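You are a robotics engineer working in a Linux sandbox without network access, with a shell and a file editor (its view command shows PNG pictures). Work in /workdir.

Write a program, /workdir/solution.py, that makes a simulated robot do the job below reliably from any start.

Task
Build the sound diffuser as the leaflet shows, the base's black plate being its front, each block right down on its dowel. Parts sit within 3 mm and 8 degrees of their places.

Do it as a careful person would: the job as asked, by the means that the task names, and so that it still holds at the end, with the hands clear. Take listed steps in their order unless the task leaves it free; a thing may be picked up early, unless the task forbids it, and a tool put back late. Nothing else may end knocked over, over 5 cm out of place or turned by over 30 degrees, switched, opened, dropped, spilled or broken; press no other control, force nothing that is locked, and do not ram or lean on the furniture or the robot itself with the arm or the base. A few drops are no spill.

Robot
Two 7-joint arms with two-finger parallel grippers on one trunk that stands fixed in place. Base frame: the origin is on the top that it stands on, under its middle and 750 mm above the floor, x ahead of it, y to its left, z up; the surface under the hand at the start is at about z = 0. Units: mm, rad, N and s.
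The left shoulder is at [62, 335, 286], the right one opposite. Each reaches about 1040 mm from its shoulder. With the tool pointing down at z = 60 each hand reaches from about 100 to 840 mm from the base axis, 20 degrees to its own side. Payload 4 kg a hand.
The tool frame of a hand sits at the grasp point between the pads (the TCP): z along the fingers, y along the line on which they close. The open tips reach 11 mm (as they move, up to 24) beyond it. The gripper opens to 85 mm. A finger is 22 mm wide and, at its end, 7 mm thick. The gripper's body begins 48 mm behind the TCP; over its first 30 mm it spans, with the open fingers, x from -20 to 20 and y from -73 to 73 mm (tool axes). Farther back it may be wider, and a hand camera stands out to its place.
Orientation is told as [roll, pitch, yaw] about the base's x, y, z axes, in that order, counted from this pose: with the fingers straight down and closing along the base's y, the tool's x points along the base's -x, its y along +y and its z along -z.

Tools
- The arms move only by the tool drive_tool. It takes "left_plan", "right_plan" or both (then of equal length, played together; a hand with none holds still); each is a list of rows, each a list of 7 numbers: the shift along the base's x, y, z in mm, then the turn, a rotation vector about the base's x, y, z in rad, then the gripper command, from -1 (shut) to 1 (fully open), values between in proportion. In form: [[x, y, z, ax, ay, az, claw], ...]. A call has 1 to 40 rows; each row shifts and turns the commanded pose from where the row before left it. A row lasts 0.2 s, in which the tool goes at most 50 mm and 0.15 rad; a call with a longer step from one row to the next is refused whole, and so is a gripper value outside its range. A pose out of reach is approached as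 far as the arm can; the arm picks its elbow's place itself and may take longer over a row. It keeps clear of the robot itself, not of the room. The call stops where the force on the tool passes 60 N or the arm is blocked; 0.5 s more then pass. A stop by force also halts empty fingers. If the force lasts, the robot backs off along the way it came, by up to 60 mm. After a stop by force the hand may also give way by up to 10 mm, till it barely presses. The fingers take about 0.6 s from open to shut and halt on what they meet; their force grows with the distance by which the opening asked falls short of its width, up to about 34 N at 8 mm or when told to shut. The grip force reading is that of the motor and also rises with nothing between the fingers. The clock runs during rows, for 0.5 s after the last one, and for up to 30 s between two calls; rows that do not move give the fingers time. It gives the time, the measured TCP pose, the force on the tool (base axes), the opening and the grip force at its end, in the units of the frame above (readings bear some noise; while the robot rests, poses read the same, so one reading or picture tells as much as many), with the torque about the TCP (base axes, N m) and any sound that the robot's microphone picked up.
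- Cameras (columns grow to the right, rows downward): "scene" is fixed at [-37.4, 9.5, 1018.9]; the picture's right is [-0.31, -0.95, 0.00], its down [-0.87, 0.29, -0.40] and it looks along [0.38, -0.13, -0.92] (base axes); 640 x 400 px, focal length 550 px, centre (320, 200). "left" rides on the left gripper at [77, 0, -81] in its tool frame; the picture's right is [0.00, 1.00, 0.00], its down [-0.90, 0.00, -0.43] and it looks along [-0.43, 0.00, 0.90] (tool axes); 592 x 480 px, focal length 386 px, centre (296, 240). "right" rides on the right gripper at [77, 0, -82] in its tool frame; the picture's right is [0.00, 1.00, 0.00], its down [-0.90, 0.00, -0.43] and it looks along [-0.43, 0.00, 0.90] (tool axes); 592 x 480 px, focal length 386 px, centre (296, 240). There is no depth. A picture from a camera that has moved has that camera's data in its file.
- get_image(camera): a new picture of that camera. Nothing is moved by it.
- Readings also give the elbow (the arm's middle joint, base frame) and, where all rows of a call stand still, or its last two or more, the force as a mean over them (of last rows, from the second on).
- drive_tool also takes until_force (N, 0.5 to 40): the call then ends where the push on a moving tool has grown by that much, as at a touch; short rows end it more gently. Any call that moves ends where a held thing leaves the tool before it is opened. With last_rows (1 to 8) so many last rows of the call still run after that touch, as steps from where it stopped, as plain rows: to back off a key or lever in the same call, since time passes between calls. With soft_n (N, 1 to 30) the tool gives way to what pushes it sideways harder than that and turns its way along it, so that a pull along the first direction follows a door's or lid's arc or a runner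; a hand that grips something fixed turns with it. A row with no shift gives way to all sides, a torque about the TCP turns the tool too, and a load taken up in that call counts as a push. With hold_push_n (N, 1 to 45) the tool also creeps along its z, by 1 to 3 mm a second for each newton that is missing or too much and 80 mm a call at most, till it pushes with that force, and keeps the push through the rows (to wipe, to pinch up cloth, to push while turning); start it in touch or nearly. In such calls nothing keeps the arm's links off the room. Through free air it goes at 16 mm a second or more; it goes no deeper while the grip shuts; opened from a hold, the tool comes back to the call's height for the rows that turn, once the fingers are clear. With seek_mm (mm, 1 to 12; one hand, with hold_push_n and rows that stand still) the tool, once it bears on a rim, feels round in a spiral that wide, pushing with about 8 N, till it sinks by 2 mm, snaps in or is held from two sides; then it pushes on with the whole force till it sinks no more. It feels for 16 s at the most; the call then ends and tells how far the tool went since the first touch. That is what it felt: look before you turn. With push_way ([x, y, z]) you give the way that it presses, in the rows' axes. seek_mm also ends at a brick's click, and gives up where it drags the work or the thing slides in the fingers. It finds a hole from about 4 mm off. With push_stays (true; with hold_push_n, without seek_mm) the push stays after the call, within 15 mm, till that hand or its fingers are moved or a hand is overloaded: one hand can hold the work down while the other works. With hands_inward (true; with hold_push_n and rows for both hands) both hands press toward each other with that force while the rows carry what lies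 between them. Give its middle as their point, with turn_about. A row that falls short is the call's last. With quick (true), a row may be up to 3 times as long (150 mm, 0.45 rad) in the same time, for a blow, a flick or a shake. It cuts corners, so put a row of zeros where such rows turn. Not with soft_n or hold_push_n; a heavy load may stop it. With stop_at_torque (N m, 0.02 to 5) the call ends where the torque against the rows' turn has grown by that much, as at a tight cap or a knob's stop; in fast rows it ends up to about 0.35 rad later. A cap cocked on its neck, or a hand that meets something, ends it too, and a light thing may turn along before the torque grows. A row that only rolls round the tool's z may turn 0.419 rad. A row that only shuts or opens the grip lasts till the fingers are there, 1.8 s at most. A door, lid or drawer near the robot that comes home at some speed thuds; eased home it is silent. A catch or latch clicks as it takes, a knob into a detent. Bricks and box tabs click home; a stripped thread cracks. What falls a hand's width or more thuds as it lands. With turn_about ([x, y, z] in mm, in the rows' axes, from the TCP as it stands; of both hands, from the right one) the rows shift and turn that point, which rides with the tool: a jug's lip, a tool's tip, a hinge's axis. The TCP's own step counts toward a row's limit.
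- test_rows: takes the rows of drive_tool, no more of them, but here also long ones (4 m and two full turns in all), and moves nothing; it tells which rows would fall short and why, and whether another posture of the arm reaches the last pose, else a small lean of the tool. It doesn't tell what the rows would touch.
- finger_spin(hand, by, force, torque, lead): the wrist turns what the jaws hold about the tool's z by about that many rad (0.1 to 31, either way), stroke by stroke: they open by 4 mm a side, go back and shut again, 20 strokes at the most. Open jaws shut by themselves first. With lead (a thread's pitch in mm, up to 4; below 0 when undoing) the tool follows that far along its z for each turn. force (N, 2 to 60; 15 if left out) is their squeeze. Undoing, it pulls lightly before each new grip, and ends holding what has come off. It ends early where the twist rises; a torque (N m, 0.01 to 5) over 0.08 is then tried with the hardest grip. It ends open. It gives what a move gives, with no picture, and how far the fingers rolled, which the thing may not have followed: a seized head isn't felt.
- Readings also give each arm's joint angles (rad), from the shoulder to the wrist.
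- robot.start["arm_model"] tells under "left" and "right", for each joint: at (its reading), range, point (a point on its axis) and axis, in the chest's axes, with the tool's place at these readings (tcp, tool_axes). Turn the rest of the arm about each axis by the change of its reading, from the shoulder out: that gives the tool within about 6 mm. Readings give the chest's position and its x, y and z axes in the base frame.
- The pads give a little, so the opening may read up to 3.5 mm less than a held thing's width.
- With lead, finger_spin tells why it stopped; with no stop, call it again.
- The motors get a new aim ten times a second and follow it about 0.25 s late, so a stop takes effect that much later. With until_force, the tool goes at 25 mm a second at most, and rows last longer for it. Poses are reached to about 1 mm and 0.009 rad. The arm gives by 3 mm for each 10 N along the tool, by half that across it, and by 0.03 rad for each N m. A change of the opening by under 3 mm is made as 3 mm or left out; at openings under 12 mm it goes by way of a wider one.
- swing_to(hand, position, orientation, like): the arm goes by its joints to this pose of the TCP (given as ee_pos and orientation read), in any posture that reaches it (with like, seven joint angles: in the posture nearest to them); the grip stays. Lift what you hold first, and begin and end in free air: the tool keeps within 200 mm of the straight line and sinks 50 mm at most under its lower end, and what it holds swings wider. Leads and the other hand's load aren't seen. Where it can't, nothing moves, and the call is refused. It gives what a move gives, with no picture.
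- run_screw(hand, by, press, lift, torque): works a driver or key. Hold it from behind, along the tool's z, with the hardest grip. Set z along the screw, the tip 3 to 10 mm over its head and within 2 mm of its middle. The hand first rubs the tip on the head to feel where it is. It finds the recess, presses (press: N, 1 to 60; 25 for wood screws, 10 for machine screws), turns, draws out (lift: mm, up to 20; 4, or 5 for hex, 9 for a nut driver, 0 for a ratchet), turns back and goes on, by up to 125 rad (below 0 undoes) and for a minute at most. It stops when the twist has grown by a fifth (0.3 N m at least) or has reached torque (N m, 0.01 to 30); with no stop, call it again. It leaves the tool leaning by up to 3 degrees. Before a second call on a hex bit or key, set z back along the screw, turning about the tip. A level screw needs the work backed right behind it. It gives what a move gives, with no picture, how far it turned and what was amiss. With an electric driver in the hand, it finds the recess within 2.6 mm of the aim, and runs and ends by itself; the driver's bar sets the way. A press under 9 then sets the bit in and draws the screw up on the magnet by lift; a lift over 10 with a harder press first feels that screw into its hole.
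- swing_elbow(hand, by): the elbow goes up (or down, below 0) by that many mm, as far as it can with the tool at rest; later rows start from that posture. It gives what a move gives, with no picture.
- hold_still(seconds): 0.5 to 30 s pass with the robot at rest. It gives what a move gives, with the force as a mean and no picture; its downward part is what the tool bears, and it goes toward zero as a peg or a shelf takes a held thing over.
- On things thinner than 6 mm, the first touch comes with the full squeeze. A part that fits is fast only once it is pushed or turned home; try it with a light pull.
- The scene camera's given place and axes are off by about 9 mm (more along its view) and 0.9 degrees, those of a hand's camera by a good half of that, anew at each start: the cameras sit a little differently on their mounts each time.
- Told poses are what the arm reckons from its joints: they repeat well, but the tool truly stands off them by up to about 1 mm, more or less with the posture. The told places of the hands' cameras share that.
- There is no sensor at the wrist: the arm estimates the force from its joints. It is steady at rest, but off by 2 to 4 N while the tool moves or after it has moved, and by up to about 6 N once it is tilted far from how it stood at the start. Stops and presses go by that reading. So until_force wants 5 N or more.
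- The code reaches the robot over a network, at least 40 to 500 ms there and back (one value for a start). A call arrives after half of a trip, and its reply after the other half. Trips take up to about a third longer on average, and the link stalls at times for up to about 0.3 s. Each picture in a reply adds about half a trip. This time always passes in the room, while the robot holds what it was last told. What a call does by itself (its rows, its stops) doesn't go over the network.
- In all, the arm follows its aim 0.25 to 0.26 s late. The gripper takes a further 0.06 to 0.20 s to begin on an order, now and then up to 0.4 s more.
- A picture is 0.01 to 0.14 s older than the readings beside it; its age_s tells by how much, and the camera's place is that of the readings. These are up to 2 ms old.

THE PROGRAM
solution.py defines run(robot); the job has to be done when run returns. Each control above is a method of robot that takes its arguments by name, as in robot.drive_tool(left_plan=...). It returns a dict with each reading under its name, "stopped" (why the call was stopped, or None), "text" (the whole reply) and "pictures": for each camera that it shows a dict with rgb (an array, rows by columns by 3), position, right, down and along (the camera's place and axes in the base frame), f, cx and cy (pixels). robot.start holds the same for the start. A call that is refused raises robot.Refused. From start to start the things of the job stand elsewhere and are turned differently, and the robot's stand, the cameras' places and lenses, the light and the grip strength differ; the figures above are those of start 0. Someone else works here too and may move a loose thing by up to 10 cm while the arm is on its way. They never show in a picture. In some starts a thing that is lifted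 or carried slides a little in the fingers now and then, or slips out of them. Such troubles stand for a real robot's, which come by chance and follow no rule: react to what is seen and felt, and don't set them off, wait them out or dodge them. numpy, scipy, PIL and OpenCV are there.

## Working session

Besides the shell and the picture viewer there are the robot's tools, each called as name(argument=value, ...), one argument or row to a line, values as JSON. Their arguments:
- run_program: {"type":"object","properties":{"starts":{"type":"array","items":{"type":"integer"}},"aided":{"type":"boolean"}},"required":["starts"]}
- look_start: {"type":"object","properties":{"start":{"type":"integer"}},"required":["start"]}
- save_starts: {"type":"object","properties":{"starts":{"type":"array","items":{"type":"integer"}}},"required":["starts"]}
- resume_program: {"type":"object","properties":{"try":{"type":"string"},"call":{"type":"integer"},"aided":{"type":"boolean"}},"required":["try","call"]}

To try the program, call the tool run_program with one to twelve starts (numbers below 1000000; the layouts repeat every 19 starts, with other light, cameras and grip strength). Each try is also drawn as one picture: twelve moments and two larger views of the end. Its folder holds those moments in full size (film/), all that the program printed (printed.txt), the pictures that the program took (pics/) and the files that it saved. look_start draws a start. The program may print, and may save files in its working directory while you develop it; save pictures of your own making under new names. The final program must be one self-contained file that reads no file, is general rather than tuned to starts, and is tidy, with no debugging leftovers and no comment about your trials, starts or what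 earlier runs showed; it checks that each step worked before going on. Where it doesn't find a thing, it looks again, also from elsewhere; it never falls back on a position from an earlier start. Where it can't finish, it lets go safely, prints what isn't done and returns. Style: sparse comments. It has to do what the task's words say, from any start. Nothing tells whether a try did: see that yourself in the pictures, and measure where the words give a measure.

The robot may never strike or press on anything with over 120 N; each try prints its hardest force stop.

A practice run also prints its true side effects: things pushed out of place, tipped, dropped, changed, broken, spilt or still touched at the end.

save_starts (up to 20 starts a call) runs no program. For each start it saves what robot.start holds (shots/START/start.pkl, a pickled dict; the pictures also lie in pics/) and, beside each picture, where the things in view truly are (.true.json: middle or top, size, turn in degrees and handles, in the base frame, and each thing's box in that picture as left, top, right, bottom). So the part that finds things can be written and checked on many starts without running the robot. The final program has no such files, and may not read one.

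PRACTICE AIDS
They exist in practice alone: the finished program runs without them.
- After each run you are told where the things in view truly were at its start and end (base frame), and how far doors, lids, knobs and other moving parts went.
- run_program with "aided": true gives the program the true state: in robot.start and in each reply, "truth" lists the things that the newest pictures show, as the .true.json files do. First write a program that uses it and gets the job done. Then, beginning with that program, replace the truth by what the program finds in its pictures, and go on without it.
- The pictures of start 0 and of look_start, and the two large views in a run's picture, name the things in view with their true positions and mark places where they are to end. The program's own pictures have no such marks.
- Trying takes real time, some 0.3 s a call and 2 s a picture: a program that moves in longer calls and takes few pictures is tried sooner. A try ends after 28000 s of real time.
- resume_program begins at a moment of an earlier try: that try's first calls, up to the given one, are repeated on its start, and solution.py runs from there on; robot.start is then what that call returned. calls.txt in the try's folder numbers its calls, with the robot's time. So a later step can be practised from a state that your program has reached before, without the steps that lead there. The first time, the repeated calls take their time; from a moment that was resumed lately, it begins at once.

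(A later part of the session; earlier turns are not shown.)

```bash
cd /workdir && sed -n '/^\[64\]/,/^\[390\]/p' runs/017_start5/notes.txt | grep -v -e 'track base' -e tucked -e '] shift' -e 'hole -*1 0.45' -e confirm -e gripped| cut -c1-210
```

```text
[64] TROUBLE a block slipped out of the fingers
[84]   candidate True <white [ 220.7 -231.9   22.7] yaw -87.1 lean 0.1 err [-0.3  3.1 -4.3] -1.1 t65> 2.80 0.63 5
[84]   candidate True <white [ 443.1 -137.7   23. ] yaw -7.5 lean 0.0 err [222.1  97.3  -4. ] -11.5 t65> 0.85 0.44 2
[84]   candidate True <white [ 220.6 -231.9   22.8] yaw -86.9 lean 0.0 err [-0.4  3.1 -4.2] -0.9 t65> 2.81 0.65 5
[84]   candidate True <white [ 220.7 -231.9   22.7] yaw 3.0 lean 0.0 err [-0.3  3.1 -4.3] -1.0 t65> 2.80 0.63 5
[84]   candidate True <white [ 445.4 -127.9   19.3] yaw 42.7 lean 0.0 err [224.4 107.1  -7.7] 38.7 t65> 0.48 0.35 1
[84]   candidate True <white [ 220.5 -232.    22.6] yaw 3.2 lean 0.1 err [-0.5  3.  -4.4] -0.8 t65> 2.79 0.64 5
[84]   candidate True <white [ 220.7 -231.9   22.6] yaw -87.0 lean 0.1 err [-0.3  3.1 -4.4] -1.0 t65> 2.80 0.63 5
[84]   candidate False <white [ 220.8 -235.6   28. ] yaw -176.7 lean 65.2 err [-0.2 -0.6  1. ] -0.7 t65> 3.80 0.97 5
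[98] closer <white [ 220.7 -235.5   27.5] yaw -176.4 lean 65.1 err [-0.3 -0.5  0.5] -0.4 t65> 0.96 3
[98] enter <white [ 220.7 -235.5   27.5] yaw -176.4 lean 65.1 err [-0.3 -0.5  0.5] -0.4 t65> 0 1
[98]   candidate False <white [ 433.7 -134.4   25.8] yaw -152.2 lean 71.8 err [212.7 100.6  -1.2] 23.8 t65> 1.08 0.50 2
[98]   candidate False <white [ 431.2 -135.9   30.3] yaw 96.4 lean 58.7 err [210.2  99.1   3.3] 2.4 t65> 0.75 0.50 1
[98]   candidate False <white [ 425.5 -228.7   29.5] yaw 20.6 lean 55.7 err [204.5   6.3   2.5] 16.6 t65> 0.53 0.62 1
[107] closer <white [ 427.  -228.7   29.5] yaw 94.4 lean 36.2 err [206.    6.3   2.5] 0.4 t65> 0.49 3
[107] enter <white [ 427.  -228.7   29.5] yaw 94.4 lean 36.2 err [206.    6.3   2.5] 0.4 t65> 0 2
[107]   candidate False <white [ 438.1 -130.2   23.4] yaw -8.5 lean 39.2 err [217.1 104.8  -3.6] -12.5 t65> 0.75 0.60 1
[125]   candidate True <white [ 220.6 -232.8   24.6] yaw -85.0 lean 0.1 err [-0.4  2.2 -2.4] 1.0 t65> 4.58 0.62 8
[125]   candidate True <white [ 220.5 -230.9   24.9] yaw -147.6 lean 89.9 err [-0.5  4.1 -2.1] 28.4 t65> 4.57 0.66 8
[125]   candidate True <white [ 222.9 -232.8   22.3] yaw -89.6 lean 90.0 err [ 1.9  2.2 -4.7] -3.6 t65> 4.56 0.60 8
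[125]   candidate True <white [ 223.2 -232.8   22.5] yaw 90.9 lean 90.0 err [ 2.2  2.2 -4.5] -3.1 t65> 4.57 0.63 8
[125]   candidate True <white [ 444.5 -137.6   19.1] yaw 87.9 lean 0.0 err [223.5  97.4  -7.9] -6.1 t65> 2.22 0.50 5
[125]   candidate True <white [ 223.3 -232.7   22.6] yaw 62.2 lean 90.0 err [ 2.3  2.3 -4.4] -31.8 t65> 4.56 0.63 8
[125]   candidate True <white [ 220.6 -232.8   24.7] yaw 4.9 lean 0.2 err [-0.4  2.2 -2.3] 0.9 t65> 4.58 0.65 8
[125]   candidate True <white [ 442.8 -137.9   23.8] yaw -1.0 lean 89.9 err [221.8  97.1  -3.2] -5.0 t65> 1.84 0.50 5
[125]   candidate True <white [ 220.5 -232.7   24.1] yaw 95.0 lean 0.2 err [-0.5  2.3 -2.9] 1.0 t65> 4.55 0.62 8
[125]   candidate True <white [ 220.6 -232.8   24.7] yaw -175.0 lean 0.2 err [-0.4  2.2 -2.3] 1.0 t65> 4.58 0.63 8
[125]   candidate False <white [ 220.8 -235.6   27.8] yaw 3.5 lean 65.4 err [-0.2 -0.6  0.8] -0.5 t65> 5.82 0.96 8
[136] closer <white [ 220.9 -235.7   27.5] yaw 3.6 lean 65.3 err [-0.1 -0.7  0.5] -0.4 t65> 0.95 3
[136] enter <white [ 220.9 -235.7   27.5] yaw 3.6 lean 65.3 err [-0.1 -0.7  0.5] -0.4 t65> 0 1
[136]   candidate False <white [ 429.5 -222.6   19.9] yaw -7.1 lean 71.3 err [208.5  12.4  -7.1] -11.1 t65> 1.35 0.65 4
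[136]   candidate False <white [ 426.3 -226.5   28.5] yaw -86.5 lean 36.7 err [205.3   8.5   1.5] -0.5 t65> 1.26 0.71 4
[150] closer <white [ 428.8 -225.4   23.3] yaw -110.8 lean 80.5 err [207.8   9.6  -3.7] -24.8 t65> 0.32 4
[150] enter <white [ 428.8 -225.4   23.3] yaw -110.8 lean 80.5 err [207.8   9.6  -3.7] -24.8 t65> 0 1
[150]   candidate False <white [ 438.1 -137.7   25.1] yaw -7.7 lean 17.7 err [217.1  97.3  -1.9] -11.7 t65> 2.71 0.51 5
[150]   candidate False <white [ 437.9 -137.1   25.1] yaw -8.1 lean 18.2 err [216.9  97.9  -1.9] -12.1 t65> 2.28 0.59 4
[150]   candidate False <white [ 422.2 -288.2   17.9] yaw -168.3 lean 83.5 err [201.2 -53.2  -9.1] 7.7 t65> 0.72 0.79 4
[163]   candidate True <white [ 220.3 -232.6   23.7] yaw 94.5 lean 0.1 err [-0.7  2.4 -3.3] 0.5 t65> 3.93 0.60 8
[163]   candidate True <white [ 220.6 -232.8   24.7] yaw 4.8 lean 0.1 err [-0.4  2.2 -2.3] 0.8 t65> 4.00 0.58 8
[163]   candidate True <white [ 220.5 -232.7   24. ] yaw 94.7 lean 0.1 err [-0.5  2.3 -3. ] 0.7 t65> 3.95 0.60 8
[163]   candidate True <white [ 220.5 -232.7   24.1] yaw 4.7 lean 0.1 err [-0.5  2.3 -2.9] 0.7 t65> 3.97 0.59 8
[163]   candidate True <white [ 442.7 -139.4   20.6] yaw 81.0 lean 0.0 err [221.7  95.6  -6.4] -13.0 t65> 2.35 0.53 5
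[163]   candidate True <white [ 220.4 -232.6   23.8] yaw 4.6 lean 0.1 err [-0.6  2.4 -3.2] 0.6 t65> 3.96 0.61 8
[163]   candidate True <white [ 220.3 -232.3   25.6] yaw 1.3 lean 90.0 err [-0.7  2.7 -1.4] -2.7 t65> 3.99 0.60 8
[163]   candidate True <white [ 442.6 -139.4   21.3] yaw 171.2 lean 0.0 err [221.6  95.6  -5.7] -12.8 t65> 1.95 0.58 5
[163]   candidate True <white [ 220.3 -232.6   23.7] yaw 94.6 lean 0.1 err [-0.7  2.4 -3.3] 0.6 t65> 3.96 0.60 8
[163]   candidate True <white [ 220.4 -232.6   23.9] yaw 94.6 lean 0.1 err [-0.6  2.4 -3.1] 0.6 t65> 3.96 0.58 8
[163]   candidate False <white [ 435.1 -233.4   18.9] yaw 151.1 lean 80.5 err [214.1   1.6  -8.1] -32.9 t65> 1.09 0.81 4
[174] closer <white [ 437.7 -234.4   15.8] yaw -176.4 lean 79.1 err [216.7   0.6 -11.2] -0.4 t65> 0.71 3
[174] enter <white [ 437.7 -234.4   15.8] yaw -176.4 lean 79.1 err [216.7   0.6 -11.2] -0.4 t65> 0 1
[174]   candidate False <white [ 220.8 -235.7   27.7] yaw 3.2 lean 65.3 err [-0.2 -0.7  0.7] -0.8 t65> 4.99 0.98 7
[183] closer <white [ 221.1 -235.6   27.4] yaw 3.7 lean 65.5 err [ 0.1 -0.6  0.4] -0.3 t65> 0.96 3
[183] enter <white [ 221.1 -235.6   27.4] yaw 3.7 lean 65.5 err [ 0.1 -0.6  0.4] -0.3 t65> 0 1
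[183]   candidate False <white [ 441.  -138.6   23.4] yaw -178.7 lean 75.8 err [220.   96.4  -3.6] -2.7 t65> 2.69 0.51 6
[183]   candidate False <white [ 439.7 -138.8   29.8] yaw -139.0 lean 82.1 err [218.7  96.2   2.8] 37.0 t65> 2.65 0.53 5
[183]   candidate False <white [ 439.  -137.6   22.3] yaw 84.8 lean 81.9 err [218.   97.4  -4.7] -9.2 t65> 2.66 0.47 5
[183]   candidate False <white [ 425.8 -289.4    9.5] yaw -170.5 lean 85.8 err [204.8 -54.4 -17.5] 5.5 t65> 0.77 0.87 4
[203]   candidate True <white [ 220.4 -232.6   24.2] yaw 4.6 lean 0.2 err [-0.6  2.4 -2.8] 0.6 t65> 4.79 0.70 8
[203]   candidate True <white [ 220.5 -232.7   24.4] yaw 94.5 lean 0.2 err [-0.5  2.3 -2.6] 0.5 t65> 4.80 0.71 8
[203]   hole 1 1.53 0.99
[203] enter <white [ 220.5 -232.7   24.4] yaw 94.5 lean 0.2 err [-0.5  2.3 -2.6] 0.5 t65> -1 0
[204] move left <white [ 220.5 -232.7   24.4] yaw 94.5 lean 0.2 err [-0.5  2.3 -2.6] 0.5 t65> to [ 245.4 -179.4   44. ] cost 0.84 94.51 90.64 0.07 0.14 58.00 False
[206]   hole 1 1.67 0.99
[206] weak <red [ 244.7 -287.5   44.4] yaw 96.0 lean 0.2 err [-0.3  3.5  0.4] 2.0 t0> 0.70 0.40
[209] hidden
[213] sight [ 1.2  -0.67 -1.09] [ 0.06  1.19 -0.11] 0.71 <white [ 246.5 -180.1  160.9] yaw 90.7 lean 1.0 err [ 0.5 -0.1 -1.1] -0.3 t67>
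[215] sight [-0.81  0.48 -0.11] [ 0.03 15.61 -0.03] 0.76 <white [ 245.6 -178.9   72. ] yaw 90.5 lean 15.4 err [-0.4  1.1 -1. ] -0.5 t68>
[217] sight [-0.43 -0.1   1.03] [ 0.01  4.76 -0.01] 0.82 <white [ 245.3 -176.8   71.5] yaw 90.3 lean 4.7 err [ 0.3  2.2 -2.5] -0.7 t84>
[219] sight [-0.32 -0.27  0.21] [ 0.02  0.28 -0.03] 0.85 <white [ 244.9 -179.2   72.1] yaw 90.8 lean 0.4 err [-0.1  2.8 -1.9] -0.2 t88>
[221] lowered (0, 3) True 16.91 [ 1.1 -2.1 -0.1]
[222] sight [0.3  0.32 0.63] [-0.02 -1.53  0.03] 0.79 <white [ 244.9 -178.9   58.6] yaw 90.3 lean 1.6 err [-0.1  3.1 -2.4] -0.7 t89>
[222] off [-0.11  0.26 14.61]
[225] felt (0, 3) True 14.61 [ 0.2 -2.5 -0.1]
[226] sight [ 0.18 -0.06 -0.6 ] [-0.01  1.58  0.  ] 0.82 <white [ 245.2 -179.5   59.1] yaw 90.4 lean 0.2 err [ 0.2  2.5 -1.9] -0.6 t89>
[226] off [ 0.13 -0.21 15.11]
[229] sight [ 0.27 -0.16 -0.35] [-0.01  0.42 -0.  ] 0.85 <white [ 245.4 -178.6  157.9] yaw 90.9 lean 0.3 err [-0.6  2.4 -2.1] -0.1 t89>
[231] sight [-0.8   0.02  0.64] [ 0.   -0.16 -0.  ] 0.82 <white [ 245.8 -179.7   69.9] yaw 90.4 lean 0.3 err [-0.2  2.3 -2.1] -0.6 t89>
[233] lowered (0, 3) True 15.17 [ 0.3 -1.4  0.1]
[234] sight [ 0.27  0.12 -0.07] [-0.   -0.55  0.02] 0.82 <white [ 244.6 -179.1   59. ] yaw 90.4 lean 0.8 err [-0.4  2.9 -2. ] -0.6 t89>
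[234] off [-0.39  0.13 14.95]
[237] felt (0, 3) True 14.85 [-1.  -2.1 -0.4]
[238] sight [ 0.18 -0.13 -0.32] [ 0.03  0.38 -0.03] 0.85 <white [ 245.8 -179.6   59.1] yaw 90.6 lean 0.2 err [-0.2  2.4 -1.9] -0.4 t89>
[238] off [ 0.49 -0.18 15.05]
[241] sight [-0.19  0.26 -1.  ] [ 0.03 -3.66 -0.03] 0.81 <white [ 245.8 -179.4  158.8] yaw 90.5 lean 3.8 err [-0.2  1.6 -1.2] -0.5 t89>
[243] sight [-0.05  0.68  2.97] [-0.01  3.38  0.04] 0.82 <white [ 244.4 -178.6   68.8] yaw 90.5 lean 3.4 err [-0.6  2.4 -2.2] -0.5 t85>
[245] sight [ 0.11 -0.69 -1.75] [-0.01  0.39 -0.03] 0.82 <white [ 244.8 -179.1   66.2] yaw 90.6 lean 0.6 err [-0.2  2.9 -1.8] -0.4 t88>
[247] lowered (0, 3) True 14.78 [ 0.3 -0.6 -0.2]
[248] sight [-0.18 -0.24  0.24] [-0.03 -1.29  0.  ] 0.82 <white [ 245.3 -179.1   58.7] yaw 90.6 lean 1.1 err [ 0.3  2.9 -2.3] -0.4 t89>
[248] off [ 0.16  0.07 14.72]
[251] felt (0, 3) True 14.72 [-0.5 -1.1  0.3]
[252] sight [ 0.18  0.45 -0.44] [0.01 1.03 0.02] 0.88 <white [ 246.4 -178.9   59.1] yaw 90.5 lean 0.4 err [-0.6  2.1 -1.9] -0.5 t89>
[252] off [ 1.43  0.37 15.09]
[252] TROUBLE a block did not go down
[253] spots 0 [[358. -56.   0.] [354.  16.   0.] [246.  60.   0.] [298.  56.   0.] [194.  60.   0.] [ 358. -108.    0.]]
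[253] spots 1 [[358. -56.   0.] [354.  16.   0.] [246.  60.   0.] [298.  56.   0.] [194.  60.   0.] [ 358. -108.    0.]]
[253] spots 2 [[358. -56.   0.] [354.  16.   0.] [246.  60.   0.] [298.  56.   0.] [194.  60.   0.] [ 358. -108.    0.]]
[255] sight [ 0.26  0.63 -1.32] [ 0.08 -2.19 -0.03] 0.70 <white [354.   16.3  41.5] yaw 135.6 lean 2.3 err [-2.   1.3 -1.5] -0.4 t89>
[257] set down [0.   0.   2.91]
[281] move left <white [354.  16.  16.] yaw 135.0 lean 0.0 err [-2. -1. -3.] -1.0 t90> to [ 245.47 -179.47   44.  ] cost 1.67 135.00 90.52 0.00 0.00 58.00 False
[283] TROUBLE a block was not where it had been
[292] TROUBLE the right arm stopped: it fell short
[312] weak <red [ 244.7 -287.5   44.4] yaw 96.0 lean 0.2 err [-0.3  3.5  0.4] 2.0 t0> 0.77 0.60
[312]   candidate True <white [355.8  16.5  19.9] yaw 45.8 lean 89.9 err [-0.2 -0.5  0.9] -0.2 t90> 2.28 0.93 4
[324]   hole 1 1.02 1.02
[324]   hole -1 1.00 0.71
[324] closer <white [355.9  15.5  20.4] yaw 45.2 lean 89.5 err [-0.1 -1.5  1.4] -0.8 t90> 0.99 4
[324] enter <white [355.9  15.5  20.4] yaw 45.2 lean 89.5 err [-0.1 -1.5  1.4] -0.8 t90> -1 1
[325] move left <white [ 174.  -295.7   19.9] yaw -175.8 lean 0.0 err [ 0.  -0.7 -0.1] 0.2 t0> to [ 245.05 -179.69   44.  ] cost 5.29 -175.81 90.44 7.00 6.97 46.00 True
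[327]   hole 1 1.75 0.99
[327] weak <red [ 244.7 -287.5   44.4] yaw 96.0 lean 0.2 err [-0.3  3.5  0.4] 2.0 t0> 0.44 0.40
[330] hidden
[334] sight [ 0.75 -0.2   0.49] [ 0.06  0.54 -0.04] 0.96 <white [ 245.6 -180.1  157.4] yaw 90.7 lean 0.7 err [-0.4 -1.1  1.4] -0.3 t2>
[336] sight [-0.72  0.22  0.74] [-0.03  0.93  0.09] 0.96 <white [ 244.7 -179.6   69.9] yaw 90.4 lean 1.1 err [-0.3 -0.6  0.9] -0.6 t1>
[338] lowered (0, 3) True 0.83 [ 0.  -2.5 -0.1]
[341] seated (0, 3) [0.16 0.53 0.08] -0.12 1.00 1
[345] move right <white [189.2 172.1  21.6] yaw 91.4 lean 0.0 err [ 0.2 -0.9  1.6] 0.4 t0> to [204.08 -59.54  44.  ] cost 5.00 -178.64 -179.55 0.03 0.01 46.00 True
[348]   hole 1 1.92 1.01
[351] hidden
[355] sight [-0.66  0.55  1.58] [ 0.03 -0.69 -0.02] 0.96 <white [203.5 -61.1 156. ] yaw 90.4 lean 0.9 err [-0.5 -0.1  1. ] 0.4 t0>
[357] sight [-0.21  0.25  0.44] [ 0.02  0.1  -0.02] 1.00 <white [203.7 -59.4  69.6] yaw 90.8 lean 0.4 err [-0.3 -0.4  0.6] -0.2 t1>
[359] lowered (1, 0) True 0.28 [1.3 1.  2. ]
[362] seated (1, 0) [-0.04  0.27  0.14] -0.08 1.00 1
[362] spots 0 [[354.  16.   0.] [330.  60.   0.] [278.  60.   0.] [358. -36.   0.] [226.  60.   0.] [358. -88.   0.]]
[362] spots 0 [[354.  16.   0.] [330.  60.   0.] [278.  60.   0.] [358. -36.   0.] [226.  60.   0.] [358. -88.   0.]]
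[362] spots 0 [[354.  16.   0.] [330.  60.   0.] [278.  60.   0.] [358. -36.   0.] [226.  60.   0.] [358. -88.   0.]]
[362] spots 1 [[354.  16.   0.] [330.  60.   0.] [278.  60.   0.] [358. -36.   0.] [226.  60.   0.] [358. -88.   0.]]
[363] move right <white [355.9  15.5  20.4] yaw 45.2 lean 89.5 err [-0.1 -1.5  1.4] -0.8 t90> to [354.  16.  19.] cost 2.21 -44.77 -135.00 0.12 0.53 58.00 False
[371] sight [ 0.71  0.37 -0.97] [ 0.04  0.71 -0.13] 0.93 <white [356.5  15.6  44.9] yaw -44.5 lean 89.5 err [ 0.5 -0.4  1.9] -0.5 t90>
[373] set down [0.   0.   1.55]
[375] spots 0 [[354.  16.   0.] [330.  60.   0.] [278.  60.   0.] [358. -36.   0.] [226.  60.   0.] [358. -88.   0.]]
[375] spots 0 [[354.  16.   0.] [330.  60.   0.] [278.  60.   0.] [358. -36.   0.] [226.  60.   0.] [358. -88.   0.]]
[377] move left <white [354.  16.  19.] yaw -45.0 lean 90.0 err [ -2.   0. -24.] -1.0 t90> to [226.  60.  16.] cost 22.88 -135.00 135.00 45.00 45.00 58.00 False
[386] sight [-0.7   0.82 -0.2 ] [-0.03 -0.37  0.03] 1.00 <white [224.7  61.9  42.2] yaw -134.8 lean 0.3 err [-0.3 -1.1  1.2] -0.8 t0>
[388] set down [0.   0.   1.07]
[391] move left <white [226.  60.  16.] yaw -135.0 lean 0.0 err [  1.  -3. -25.] -1.0 t0> to [ 165.35 -140.78   44.  ] cost 1.60 135.00 90.90 0.00 0.00 58.00 False
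[393]   hole 1 1.76 1.00
[400] sight [-0.42 -0.14 -0.07] [ 0.02 -0.28 -0.03] 0.96 <white [ 164.9 -139.8  157.8] yaw -179.0 lean 0.4 err [-0.1 -0.8  0.8] 0.0 t0>
[402] sight [ 0.17 -0.06 -0.21] [-0.04 -0.01 -0.02] 1.00 <white [ 165.  -139.9   70.1] yaw -179.8 lean 0.2 err [-0.  -0.9  1.1] 0.2 t0>
[404] lowered (2, 2) True 1.25 [ 0.3 -0.1  0. ]
[407] seated (2, 2) [-0.62  0.22  0.32] 0.29 1.00 1
[408] move left <yellow [ 253.2 -359.5   30.3] yaw -86.0 lean 0.1 err [ 1.2 -0.5 -1.7] 0.0 t0> to [244.71 -99.75  56.  ] cost 3.17 94.03 90.44 7.00 6.91 58.00 False
[410]   hole 1 1.82 0.98
[417] INJECT 8 6 6 [245.10 -97.50 188.70]
[418] TROUBLE a block slipped out of the fingers
[447] weak <red [ 244.7 -287.5   44.4] yaw 96.0 lean 0.2 err [-0.3  3.5  0.4] 2.0 t0> 0.77 0.60
[447]   candidate True <yellow [244.6 -99.5  35.1] yaw -89.3 lean 0.1 err [  0.6  -0.5 -20.9] -0.3 t0> 2.91 0.48 5
[447]   candidate True <yellow [244.7 -99.5  35.6] yaw 90.7 lean 0.2 err [  0.7  -0.5 -20.4] -0.3 t0> 2.90 0.52 5
[447]   candidate True <yellow [244.6 -99.5  36.6] yaw -89.3 lean 0.1 err [  0.6  -0.5 -19.4] -0.3 t0> 2.94 0.50 5
[447]   candidate True <yellow [244.6 -99.6  38.9] yaw 90.7 lean 0.1 err [  0.6  -0.6 -17.1] -0.3 t0> 3.02 0.51 5
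[447]   candidate True <yellow [245.2 -99.1  35.3] yaw -87.5 lean 0.2 err [  1.2  -0.1 -20.7] 1.5 t0> 2.87 0.53 5
[447]   candidate False <yellow [244.5 -99.6  56.6] yaw 90.6 lean 0.5 err [ 0.5 -0.6  0.6] -0.4 t0> 4.52 0.98 5
[470]   hole 1 1.64 0.97
[470] closer <yellow [244.3 -99.3  57.1] yaw 90.8 lean 0.4 err [ 0.3 -0.3  1.1] -0.2 t0> 0.99 4
[470] enter <yellow [244.3 -99.3  57.1] yaw 90.8 lean 0.4 err [ 0.3 -0.3  1.1] -0.2 t0> -1 0
[475] move right <yellow [189.  244.   33.8] yaw 2.3 lean 0.1 err [ 0.  -1.   1.8] 0.3 t0> to [ 205.48 -180.07   56.  ] cost 8.44 -177.73 -179.41 7.00 7.03 58.00 False
[478]   hole 1 2.00 1.00
[485] sight [-1.18  0.55  0.79] [-0.1  -0.37  0.01] 1.00 <yellow [ 203.8 -181.   170.1] yaw 0.5 lean 0.3 err [-0.2 -1.   0.1] 0.5 t0>
[487] sight [-0.15 -0.2   0.72] [ 0.06 -0.    0.01] 1.00 <yellow [ 205.2 -179.5  100.3] yaw 1.0 lean 0.1 err [-0.8 -0.5 -0.7] -0.0 t0>
[489] lowered (1, 3) True 0.07 [-0.4  0.4  2.4]
[492] seated (1, 3) [ 0.01 -0.34  0.09] 0.25 1.00 1
[493] move right <yellow [ 182.5 -367.8   30.5] yaw 97.7 lean 0.1 err [ 0.5 -1.8 -1.5] -0.3 t0> to [163.32 -60.62  56.  ] cost 15.62 -172.29 -89.07 21.00 20.97 58.00 True
[495]   hole 1 1.63 0.97
[502] sight [-0.2   0.22 -0.47] [ 0.02 -0.15 -0.01] 0.96 <yellow [164.3 -61.3 170. ] yaw -178.8 lean 0.5 err [ 0.3 -0.3  0. ] 0.2 t0>
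[504] sight [ 0.42 -0.02 -0.89] [-0.01 -0.53 -0.03] 1.00 <yellow [163.7 -59.3 100.8] yaw -179.0 lean 0.4 err [-0.3 -0.3  1.8] 0.0 t1>
[506] sight [ 1.38 -0.09  2.94] [-0.06  4.59 -0.04] 1.00 <yellow [164.1 -59.9  94.1] yaw -179.5 lean 4.7 err [ 0.1 -0.9  1.1] 0.5 t5>
[508] sight [0.2  0.02 0.5 ] [ 0.   -0.04 -0.06] 1.00 <yellow [163.8 -61.   99.7] yaw -178.8 lean 0.4 err [-0.2 -1.   0.7] 0.2 t0>
[510] lowered (2, 0) True 0.77 [-0.6 -0.3  3.7]
[513] seated (2, 0) [0.09 0.42 0.63] 0.10 0.98 1
[514] move right <red [260.  172.3  45.9] yaw 3.8 lean 0.1 err [ 0.  -0.7  1.9] 0.8 t0> to [ 245.43 -139.4    68.  ] cost 2.38 -176.22 -89.07 0.07 0.09 58.00 False
[516]   hole 1 2.07 0.98
[520] INJECT base <wood [ 154.  -159.5   17. ] yaw -7.7 lean 0.0 err [-50.8 -40.4   0. ] -8.7 t0>
[520] TROUBLE the block sits badly in the fingers
[521] spots 0 [[270.  64.   0.] [218.  60.   0.] [322.  64.   0.] [346.  20.   0.] [354. -32.   0.] [354. -84.   0.]]
[521] spots 1 [[270.  64.   0.] [218.  60.   0.] [322.  64.   0.] [346.  20.   0.] [354. -32.   0.] [354. -84.   0.]]
[521] spots 2 [[270.  64.   0.] [218.  60.   0.] [322.  64.   0.] [346.  20.   0.] [354. -32.   0.] [354. -84.   0.]]
[523] sight [-0.76  0.34  2.68] [ 0.14  0.65 -0.06] 1.00 <red [354.2 -33.   62.2] yaw 45.0 lean 0.8 err [-0.8 -1.   0.2] -0.0 t0>
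[525] set down [0.   0.   0.18]
[555] base found <wood [ 154.1 -160.    17. ] yaw -7.8 lean 0.0 err [-50.7 -40.9  -0. ] -8.8 t0> 0.15
[570] base found <wood [ 204.9 -120.1   16.7] yaw 0.7 lean 0.1 err [ 0.1 -1.1 -0.3] -0.3 t0> 1.00
[571] move right <red [354. -32.  40.] yaw 45.0 lean 0.0 err [-1. -1.  0.] 0.0 t0> to [ 245.09 -139.62   68.  ] cost 0.46 -135.00 -89.33 0.00 0.00 58.00 False
[573]   hole 1 2.24 0.97
[580] INJECT 12 1 6 [336.00 -48.40 212.00]
[581] TROUBLE a block slipped out of the fingers
[601]   candidate True <red [335.1 -51.7  40.6] yaw -41.1 lean 0.2 err [ 0.1 -0.7  0.6] -0.1 t0> 2.80 0.99 4
[601]   hole 1 1.74 1.00
[601] enter <red [335.1 -51.7  40.6] yaw -41.1 lean 0.2 err [ 0.1 -0.7  0.6] -0.1 t0> -1 0
[602] move left <red [335.1 -51.7  40.6] yaw -41.1 lean 0.2 err [ 0.1 -0.7  0.6] -0.1 t0> to [ 244.95 -139.81   68.  ] cost -0.06 138.89 90.48 0.04 0.15 58.00 False
[604]   hole 1 2.06 1.00
[611] sight [0.35 0.13 1.66] [-0.06  1.01  0.06] 0.96 <red [ 245.3 -140.3  180.2] yaw -89.8 lean 1.1 err [-0.7 -0.3 -0.8] 0.2 t0>
[613] sight [-0.36 -0.4  -1.11] [-0.06 -1.23  0.1 ] 0.98 <red [ 244.9 -138.8  137.3] yaw -89.4 lean 1.3 err [-0.1  0.2 -0.7] 0.6 t1>
[615] sight [ 0.41  0.19 -0.6 ] [ 0.09 -0.03  0.12] 0.98 <red [ 244.9 -139.4  134.8] yaw -89.4 lean 0.2 err [-0.1  0.6 -0.2] 0.6 t0>
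[617] lowered (0, 2) True 0.56 [ 0.8 -0.3  1.2]
[620] seated (0, 2) [0.24 0.28 0.01] -0.72 0.98 1
[621] move left <red [ 244.7 -287.5   44.4] yaw 96.0 lean 0.2 err [-0.3  3.5  0.4] 2.0 t0> to [204.68 -99.66  68.  ] cost 1.49 -174.04 -179.54 0.16 0.08 58.00 False
[623]   hole 1 1.97 0.98
[630] sight [0.33 1.57 0.57] [0.1  0.13 0.04] 0.98 <red [ 203.8 -101.9  181.3] yaw 90.7 lean 0.2 err [-0.2 -0.9  0.3] -0.3 t0>
[632] sight [-0.05 -0.43 -0.32] [ 0.02 -0.04 -0.02] 0.98 <red [205.  -99.8 159.6] yaw 90.7 lean 0.2 err [ 0.  -0.8 -0.4] -0.3 t0>
[634] lowered (1, 1) True -0.48 [ 1.1 -0.1  0.1]
[637] seated (1, 1) [-0.31 -0.17  0.24] -0.27 1.00 1
[638] move left <red [260.  244.1  46.9] yaw 3.5 lean 0.1 err [ 0.  -0.9  2.9] 0.5 t0> to [ 165.4  -180.21   68.  ] cost 5.37 -176.49 -179.49 7.00 7.09 58.00 False
[640]   hole 1 1.91 0.99
[643] hidden
[647] sight [-0.88  0.93  1.16] [-0.04  0.36  0.03] 1.00 <red [ 163.7 -181.4  180.6] yaw 0.6 lean 0.4 err [-0.3 -0.4  0.6] -0.4 t1>
[649] sight [0.14 0.32 0.44] [-0.01 -0.01 -0.  ] 1.00 <red [ 165.7 -180.1  135.6] yaw 0.6 lean 0.3 err [-0.3 -1.1  0.6] -0.4 t0>
[651] lowered (2, 3) True 0.46 [-1.3 -1.6  0.3]
[654] seated (2, 3) [-0.45 -0.05  0.31] 0.46 1.00 1
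[655] move left <blue [ 315.  -279.4   57.9] yaw -86.5 lean 0.1 err [ 0.  -0.4  1.9] 0.5 t0> to [243.93 -59.6   80.  ] cost 0.32 93.53 90.48 0.03 0.04 58.00 False
[657]   hole 1 2.05 0.99
[664] sight [ 1.14 -0.08  2.9 ] [ 0.23  0.39 -0.06] 0.98 <blue [243.1 -61.  191.4] yaw -89.5 lean 0.4 err [ 0.1 -0.  -0.6] -0.5 t1>
[666] sight [-0.51  0.28 -0.71] [-0.01 -0.01 -0.03] 1.00 <blue [245.4 -59.4 172.4] yaw -89.5 lean 0.1 err [-0.6 -0.4  0.4] -0.5 t0>
[668] sight [ 0.09 -0.22  0.31] [ 0. -0.  0.] 1.00 <blue [243.8 -60.  169.5] yaw -89.5 lean 0.1 err [-0.2  0.  -0.5] -0.5 t0>
[670] lowered (0, 0) True 0.37 [ 1.5 -0.3  0.2]
[673] seated (0, 0) [ 0.36  0.25 -0.13] -0.74 1.00 1
[674] move left <blue [330.8 172.3  57.1] yaw 179.8 lean 0.2 err [-0.2 -0.7  1.1] -0.2 t0> to [ 204.95 -139.62   80.  ] cost 2.65 179.83 90.52 0.18 0.00 58.00 False
[676]   hole 1 1.99 0.96
[683] sight [ 0.4  -0.15  0.69] [0.   0.2  0.12] 1.00 <blue [ 204.7 -140.6  194.7] yaw 90.1 lean 0.3 err [-0.3 -0.6 -0.3] 0.1 t0>
[685] sight [-0.06  0.24 -0.02] [ 0.1  -0.08  0.14] 1.00 <blue [ 204.7 -138.9  172.2] yaw 90.7 lean 0.3 err [-0.3  0.1  0.2] 0.7 t0>
[687] lowered (1, 2) True 0.12 [ 0.  -1.9  0.3]
[690] seated (1, 2) [0.34 0.33 0.26] -0.12 0.98 1
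[691] move left <blue [330.8 243.8  57.5] yaw 0.2 lean 0.2 err [-0.2 -1.2  1.5] 0.2 t0> to [ 164.94 -100.05   80.  ] cost 2.44 -179.82 -179.59 0.05 0.16 58.00 False
[693]   hole 1 2.08 0.96
[700] sight [-0.15  1.23  0.93] [ 0.14 -0.04  0.06] 0.98 <blue [ 165.4 -100.2  194.6] yaw 0.0 lean 0.2 err [ 0.4 -1.2  0.6] 0.0 t0>
[702] lowered (2, 1) True 0.11 [ 1.3 -1.1  0.8]
[705] seated (2, 1) [-0.8  -0.54  0.29] 0.08 0.97 1
[733] final (0, 0) [0.56 0.31 0.06] -0.92 0.95 3
[733] final (0, 1) [ 0.17  0.02 -0.02] 0.42 0.97 2
[733] final (0, 2) [0.07 0.36 0.09] -0.60 0.98 4
[733] final (0, 3) [0.01 0.25 0.03] 0.13 0.98 2
[733] final (1, 0) [0.06 0.57 0.08] 0.20 1.00 3
[733] final (1, 1) [0.32 0.44 0.16] -0.01 0.96 5
[733] final (1, 2) [-0.1   0.02  0.25] -0.78 0.96 5
[733] final (1, 3) [-0.1  -0.06  0.05] 0.19 1.00 2
[733] final (2, 0) [-0.17  0.3   0.03] 1.00 0.98 3
[733] final (2, 1) [-0.47  0.32  0.43] -0.31 0.96 5
[733] final (2, 2) [-0.89  0.23  0.08] 0.20 1.00 1
[733] final (2, 3) [-0.14 -0.42  0.28] -0.56 0.97 4
```

```bash
cd /workdir && sed -n '/^\[259\]/,/^\[478\]/p' runs/017_start7/notes.txt | grep -v -e 'track base' -e tucked -e '] shift' -e 'hole -*1 0.45' -e gripped -e '] sight' -e 'set down'| cut -c1-210
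```

```text
[259] TROUBLE a block slipped out of the fingers
[286] base found <wood [ 257.4 -109.6   17.3] yaw -6.5 lean 0.0 err [0.6 0.5 0.3] 0.5 t0> 0.93
[286]   candidate True <white [278.  -27.4  22.4] yaw -169.2 lean 0.0 err [ -2.    7.6 -29.6] 43.8 t77> 1.19 0.38 5
[286]   candidate True <white [277.4 -27.3  21.6] yaw 11.1 lean 0.0 err [ -2.6   7.7 -30.4] 44.1 t77> 1.19 0.35 5
[286]   candidate True <white [279.2 -26.9  22.9] yaw -171.3 lean 90.0 err [ -0.8   8.1 -29.1] 41.7 t77> 1.20 0.35 5
[286]   candidate True <white [277.3 -27.2  22.1] yaw -77.7 lean 0.0 err [ -2.7   7.8 -29.9] -44.7 t77> 1.20 0.33 5
[286]   candidate True <white [279.2 -26.7  23.8] yaw 86.0 lean 90.0 err [ -0.8   8.3 -28.2] 29.0 t77> 1.20 0.34 5
[286]   candidate False <white [279.9 -35.1  53.4] yaw -100.2 lean 77.1 err [-0.1 -0.1  1.4] 22.8 t77> 3.74 0.91 5
[300]   hole 1 0.85 0.57
[300]   hole -1 1.50 1.00
[300] closer <white [279.7 -35.   53.3] yaw -94.9 lean 77.1 err [-0.3  0.   1.3] 28.1 t77> 0.97 4
[300] enter <white [279.7 -35.   53.3] yaw -94.9 lean 77.1 err [-0.3  0.   1.3] 28.1 t77> 1 1
[300] spots 0 [[282.  68.   0.] [334.  64.   0.] [374.  32.   0.] [378.  88.   0.] [ 382. -180.    0.] [ 386. -108.    0.]]
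[300] spots 0 [[282.  68.   0.] [334.  64.   0.] [374.  32.   0.] [378.  88.   0.] [ 382. -180.    0.] [ 386. -108.    0.]]
[301] move right <white [279.7 -35.   53.3] yaw -94.9 lean 77.1 err [-0.3  0.   1.3] 28.1 t77> to [282.  68.  16.] cost 18.35 -123.25 -45.00 35.63 41.97 58.00 False
[303] confirm <white [279.8 -35.8  52.8] yaw -95.1 lean 77.6 err [-0.2 -0.8  0.8] 27.9 t77> [ 0.04 -0.77 -0.45] 1.00
[306] confirm <white [279.8 -36.   53. ] yaw -96.7 lean 77.9 err [-0.2 -1.   1. ] 26.3 t77> [ 0.01 -0.21  0.18] 0.96
[314] move right <white [282.  68.  16.] yaw -45.0 lean 0.0 err [  0.  -1. -25.] 0.0 t2> to [264.16 -49.96  44.  ] cost 1.66 -135.00 -96.47 0.00 0.00 58.00 False
[316] confirm <white [282.2  68.6  17.1] yaw -44.4 lean 0.1 err [ 0.2 -0.4  1.1] -0.4 t0> [0.24 0.57 1.1 ] 0.96
[316]   hole 1 1.92 0.98
[319] confirm <white [282.1  68.8  16.6] yaw -44.7 lean 0.2 err [ 0.1 -0.2  0.6] -0.7 t0> [-0.11  0.19 -0.54] 0.96
[327] lowered (1, 0) True -0.28 [-1.2  1.7  2. ]
[330] seated (1, 0) [ 0.04 -0.25  0.02] 0.06 1.00 1
[330] spots 0 [[182.  72.   0.] [234.  72.   0.] [286.  68.   0.] [338.  68.   0.] [158. 116.   0.] [150.  32.   0.]]
[330] spots 0 [[182.  72.   0.] [234.  72.   0.] [286.  68.   0.] [338.  68.   0.] [158. 116.   0.] [150.  32.   0.]]
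[331] move right <white [178.  72.  19.] yaw 0.0 lean 90.0 err [-1. -1.  0.] 0.0 t90> to [150.  32.  16.] cost 21.07 0.00 -135.00 45.00 45.00 58.00 False
[333] confirm <white [178.8  72.8  20.1] yaw 133.4 lean 89.8 err [-0.2 -0.2  1.1] 43.4 t90> [0.8  0.81 1.09] 0.99
[336] confirm <white [179.1  72.9  19.7] yaw 143.0 lean 89.7 err [ 0.1 -0.1  0.7] -37.0 t90> [ 0.32  0.11 -0.37] 1.00
[344] move right <white [150.  32.  16.] yaw 45.0 lean 0.0 err [  1.   0. -24.] 0.0 t179> to [ 215.13 -125.3    44.  ] cost 2.16 -45.00 -96.61 0.00 0.00 58.00 False
[346] confirm <white [150.3  32.5  16.7] yaw 44.7 lean 0.1 err [  1.3   0.5 -23.3] -0.3 t179> [0.29 0.52 0.71] 1.00
[346]   hole 1 2.00 0.43
[346] TROUBLE a block stood the other way up
[366] spots 0 [[182.  76.   0.] [234.  72.   0.] [286.  68.   0.] [338.  64.   0.] [158. 120.   0.] [154.  32.   0.]]
[366] spots 1 [[182.  76.   0.] [234.  72.   0.] [286.  68.   0.] [338.  64.   0.] [158. 120.   0.] [154.  32.   0.]]
[366] spots 0 [[182.  76.   0.] [234.  72.   0.] [286.  68.   0.] [338.  64.   0.] [158. 120.   0.] [154.  32.   0.]]
[366] spots 2 [[182.  76.   0.] [234.  72.   0.] [286.  68.   0.] [338.  64.   0.] [158. 120.   0.] [154.  32.   0.]]
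[367] move left <white [150.3  32.5  16.7] yaw 44.7 lean 0.1 err [  1.3   0.5 -23.3] -0.3 t179> to [234.  72.  16.] cost 1.56 134.72 135.00 0.01 0.09 58.00 False
[369] confirm <white [150.3  32.8  17.6] yaw 44.9 lean 0.1 err [  1.3   0.8 -22.4] -0.1 t179> [-0.03  0.32  0.91] 1.00
[369]   hole -1 2.00 0.59
[372] confirm <white [150.1  32.8  16.8] yaw 44.8 lean 0.3 err [  1.1   0.8 -23.2] -0.2 t179> [-0.14 -0.03 -0.83] 1.00
[379] spots 0 [[234.  72.   0.] [286.  68.   0.] [182.  76.   0.] [338.  68.   0.] [158. 120.   0.] [374.  32.   0.]]
[379] spots 1 [[234.  72.   0.] [286.  68.   0.] [182.  76.   0.] [338.  68.   0.] [158. 120.   0.] [374.  32.   0.]]
[379] spots 0 [[234.  72.   0.] [286.  68.   0.] [182.  76.   0.] [338.  68.   0.] [158. 120.   0.] [374.  32.   0.]]
[379] spots 2 [[234.  72.   0.] [286.  68.   0.] [182.  76.   0.] [338.  68.   0.] [158. 120.   0.] [374.  32.   0.]]
[380] move left <white [234.  72.  16.] yaw 45.0 lean 0.0 err [  0.   0. -25.] 0.0 t180> to [286.  68.  16.] cost 0.99 135.00 135.00 0.00 0.00 58.00 False
[382] confirm <white [234.5  71.8  17.3] yaw 45.3 lean 0.1 err [ 0.5 -0.2  1.3] 0.3 t180> [ 0.53 -0.25  1.28] 1.00
[382]   hole -1 1.93 0.60
[385] confirm <white [234.5  71.9  16.9] yaw 45.4 lean 0.4 err [ 0.5 -0.1  0.9] 0.4 t180> [-0.04  0.13 -0.43] 0.98
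[392] spots 0 [[286.  68.   0.] [338.  68.   0.] [234.  72.   0.] [182.  76.   0.] [374.  32.   0.] [158. 120.   0.]]
[392] spots 1 [[286.  68.   0.] [338.  68.   0.] [234.  72.   0.] [182.  76.   0.] [374.  32.   0.] [158. 120.   0.]]
[392] spots 0 [[286.  68.   0.] [338.  68.   0.] [234.  72.   0.] [182.  76.   0.] [374.  32.   0.] [158. 120.   0.]]
[392] spots 2 [[286.  68.   0.] [338.  68.   0.] [234.  72.   0.] [182.  76.   0.] [374.  32.   0.] [158. 120.   0.]]
[393] move left <white [286.  68.  16.] yaw 45.0 lean 0.0 err [  0.  -1. -24.] 1.0 t180> to [338.  68.  16.] cost 0.88 135.00 135.00 0.00 0.00 58.00 False
[395] confirm <white [286.4  68.5  17.4] yaw 44.5 lean 0.1 err [-0.6  0.5  1.4] -0.5 t180> [0.42 0.52 1.39] 1.00
[395]   hole -1 1.93 0.54
[398] confirm <white [286.7  68.5  17.1] yaw 44.7 lean 0.2 err [-0.3  0.5  1.1] -0.3 t180> [ 0.24  0.01 -0.26] 1.00
[405] spots 0 [[338.  68.   0.] [286.  68.   0.] [234.  72.   0.] [182.  76.   0.] [374.  32.   0.] [382.  92.   0.]]
[405] spots 1 [[338.  68.   0.] [286.  68.   0.] [234.  72.   0.] [182.  76.   0.] [374.  32.   0.] [382.  92.   0.]]
[405] spots 0 [[338.  68.   0.] [286.  68.   0.] [234.  72.   0.] [182.  76.   0.] [374.  32.   0.] [382.  92.   0.]]
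[405] spots 2 [[338.  68.   0.] [286.  68.   0.] [234.  72.   0.] [182.  76.   0.] [374.  32.   0.] [382.  92.   0.]]
[406] move left <white [338.  68.  16.] yaw 45.0 lean 0.0 err [  0.   0. -22.] 0.0 t180> to [374.  32.  16.] cost 0.80 135.00 135.00 0.00 0.00 58.00 False
[408] confirm <white [338.   67.9  17.4] yaw 45.0 lean 0.0 err [  0.   -0.1 -20.6] -0.0 t180> [ 0.03 -0.13  1.36] 0.98
[408]   hole -1 1.77 0.55
[411] confirm <white [337.9  67.8  17.3] yaw 45.2 lean 0.1 err [ -0.1  -0.2 -20.7] 0.2 t180> [-0.12 -0.06 -0.09] 1.00
[418] spots 0 [[354.  64.   0.] [302.  68.   0.] [250.  72.   0.] [182.  76.   0.] [382.  20.   0.] [390. -32.   0.]]
[418] spots 1 [[354.  64.   0.] [302.  68.   0.] [250.  72.   0.] [182.  76.   0.] [382.  20.   0.] [390. -32.   0.]]
[418] spots 0 [[354.  64.   0.] [302.  68.   0.] [250.  72.   0.] [182.  76.   0.] [382.  20.   0.] [390. -32.   0.]]
[418] spots 2 [[354.  64.   0.] [302.  68.   0.] [250.  72.   0.] [182.  76.   0.] [382.  20.   0.] [390. -32.   0.]]
[419] move left <white [374.  32.  16.] yaw 45.0 lean 0.0 err [  1.   0. -23.] 0.0 t180> to [390. -32.  16.] cost 0.93 135.00 135.00 0.00 0.00 58.00 False
[421] confirm <white [373.9  31.9  17.3] yaw 44.7 lean 0.1 err [  0.9  -0.1 -21.7] -0.3 t180> [-0.12 -0.09  1.3 ] 1.00
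[421]   hole -1 2.21 0.52
[424] confirm <white [373.8  31.9  16.9] yaw 44.7 lean 0.0 err [  0.8  -0.1 -22.1] -0.3 t180> [-0.11 -0.02 -0.42] 1.00
[431] spots 0 [[354.  64.   0.] [302.  68.   0.] [250.  72.   0.] [182.  76.   0.] [382.  20.   0.] [390. -32.   0.]]
[431] spots 1 [[354.  64.   0.] [302.  68.   0.] [250.  72.   0.] [182.  76.   0.] [382.  20.   0.] [390. -32.   0.]]
[431] spots 0 [[354.  64.   0.] [302.  68.   0.] [250.  72.   0.] [182.  76.   0.] [382.  20.   0.] [390. -32.   0.]]
[431] spots 2 [[354.  64.   0.] [302.  68.   0.] [250.  72.   0.] [182.  76.   0.] [382.  20.   0.] [390. -32.   0.]]
[432] move left <white [390. -32.  16.] yaw 45.0 lean 0.0 err [  1.   0. -24.] 0.0 t180> to [382.  20.  16.] cost 0.84 135.00 135.00 0.00 0.00 58.00 False
[434] confirm <white [389.  -31.2  17. ] yaw 44.8 lean 0.0 err [ 0.  -0.2  1. ] -0.2 t180> [-0.98  0.81  1.01] 1.00
[434]   hole -1 2.17 0.49
[437] confirm <white [389.  -31.1  17. ] yaw 44.9 lean 0.2 err [-0.  -0.1  1. ] -0.1 t180> [-0.03  0.08 -0.02] 1.00
[444] spots 0 [[354.  64.   0.] [302.  68.   0.] [250.  72.   0.] [182.  76.   0.] [382.  20.   0.] [390. -32.   0.]]
[444] spots 1 [[354.  64.   0.] [302.  68.   0.] [250.  72.   0.] [182.  76.   0.] [382.  20.   0.] [390. -32.   0.]]
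[444] spots 0 [[354.  64.   0.] [302.  68.   0.] [250.  72.   0.] [182.  76.   0.] [382.  20.   0.] [390. -32.   0.]]
[444] spots 2 [[354.  64.   0.] [302.  68.   0.] [250.  72.   0.] [182.  76.   0.] [382.  20.   0.] [390. -32.   0.]]
[445] move left <white [382.  20.  16.] yaw 45.0 lean 0.0 err [  0.   0. -24.] 0.0 t180> to [354.  64.  16.] cost 0.84 135.00 135.00 0.00 0.00 58.00 False
[447] confirm <white [381.6  19.   16.9] yaw 44.9 lean 0.1 err [ -0.4  -1.  -23.1] -0.1 t180> [-0.45 -1.    0.9 ] 0.60
[447] TROUBLE a block was not where it had been
[465]   candidate True <white [378.4  15.5  17.6] yaw 44.3 lean 0.2 err [ -3.6  -4.5 -22.4] -0.7 t180> 2.95 0.86 4
[465]   hole 1 1.52 0.56
[465] enter <white [378.4  15.5  17.6] yaw 44.3 lean 0.2 err [ -3.6  -4.5 -22.4] -0.7 t180> 1 2
[465] spots 0 [[354.  60.   0.] [302.  68.   0.] [250.  68.   0.] [182.  76.   0.] [382.  16.   0.] [386. 100.   0.]]
[465] spots 1 [[354.  60.   0.] [302.  68.   0.] [250.  68.   0.] [182.  76.   0.] [382.  16.   0.] [386. 100.   0.]]
[465] spots 0 [[354.  60.   0.] [302.  68.   0.] [250.  68.   0.] [182.  76.   0.] [382.  16.   0.] [386. 100.   0.]]
[465] spots 2 [[354.  60.   0.] [302.  68.   0.] [250.  68.   0.] [182.  76.   0.] [382.  16.   0.] [386. 100.   0.]]
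[466] move left <white [378.4  15.5  17.6] yaw 44.3 lean 0.2 err [ -3.6  -4.5 -22.4] -0.7 t180> to [354.  60.  16.] cost 0.83 134.29 135.00 0.13 0.11 58.00 False
[468] confirm <white [378.4  15.6  17.6] yaw 44.8 lean 0.1 err [ -3.6  -4.4 -22.4] -0.2 t180> [-0.04  0.09 -0.01] 1.00
[468]   hole -1 2.16 0.50
[471] confirm <white [378.4  15.8  17.1] yaw 44.9 lean 0.1 err [ -3.6  -4.2 -22.9] -0.1 t180> [-0.01  0.19 -0.53] 1.00
[478] spots 0 [[354.  60.   0.] [302.  68.   0.] [250.  72.   0.] [182.  76.   0.] [382.  16.   0.] [386. 100.   0.]]
```

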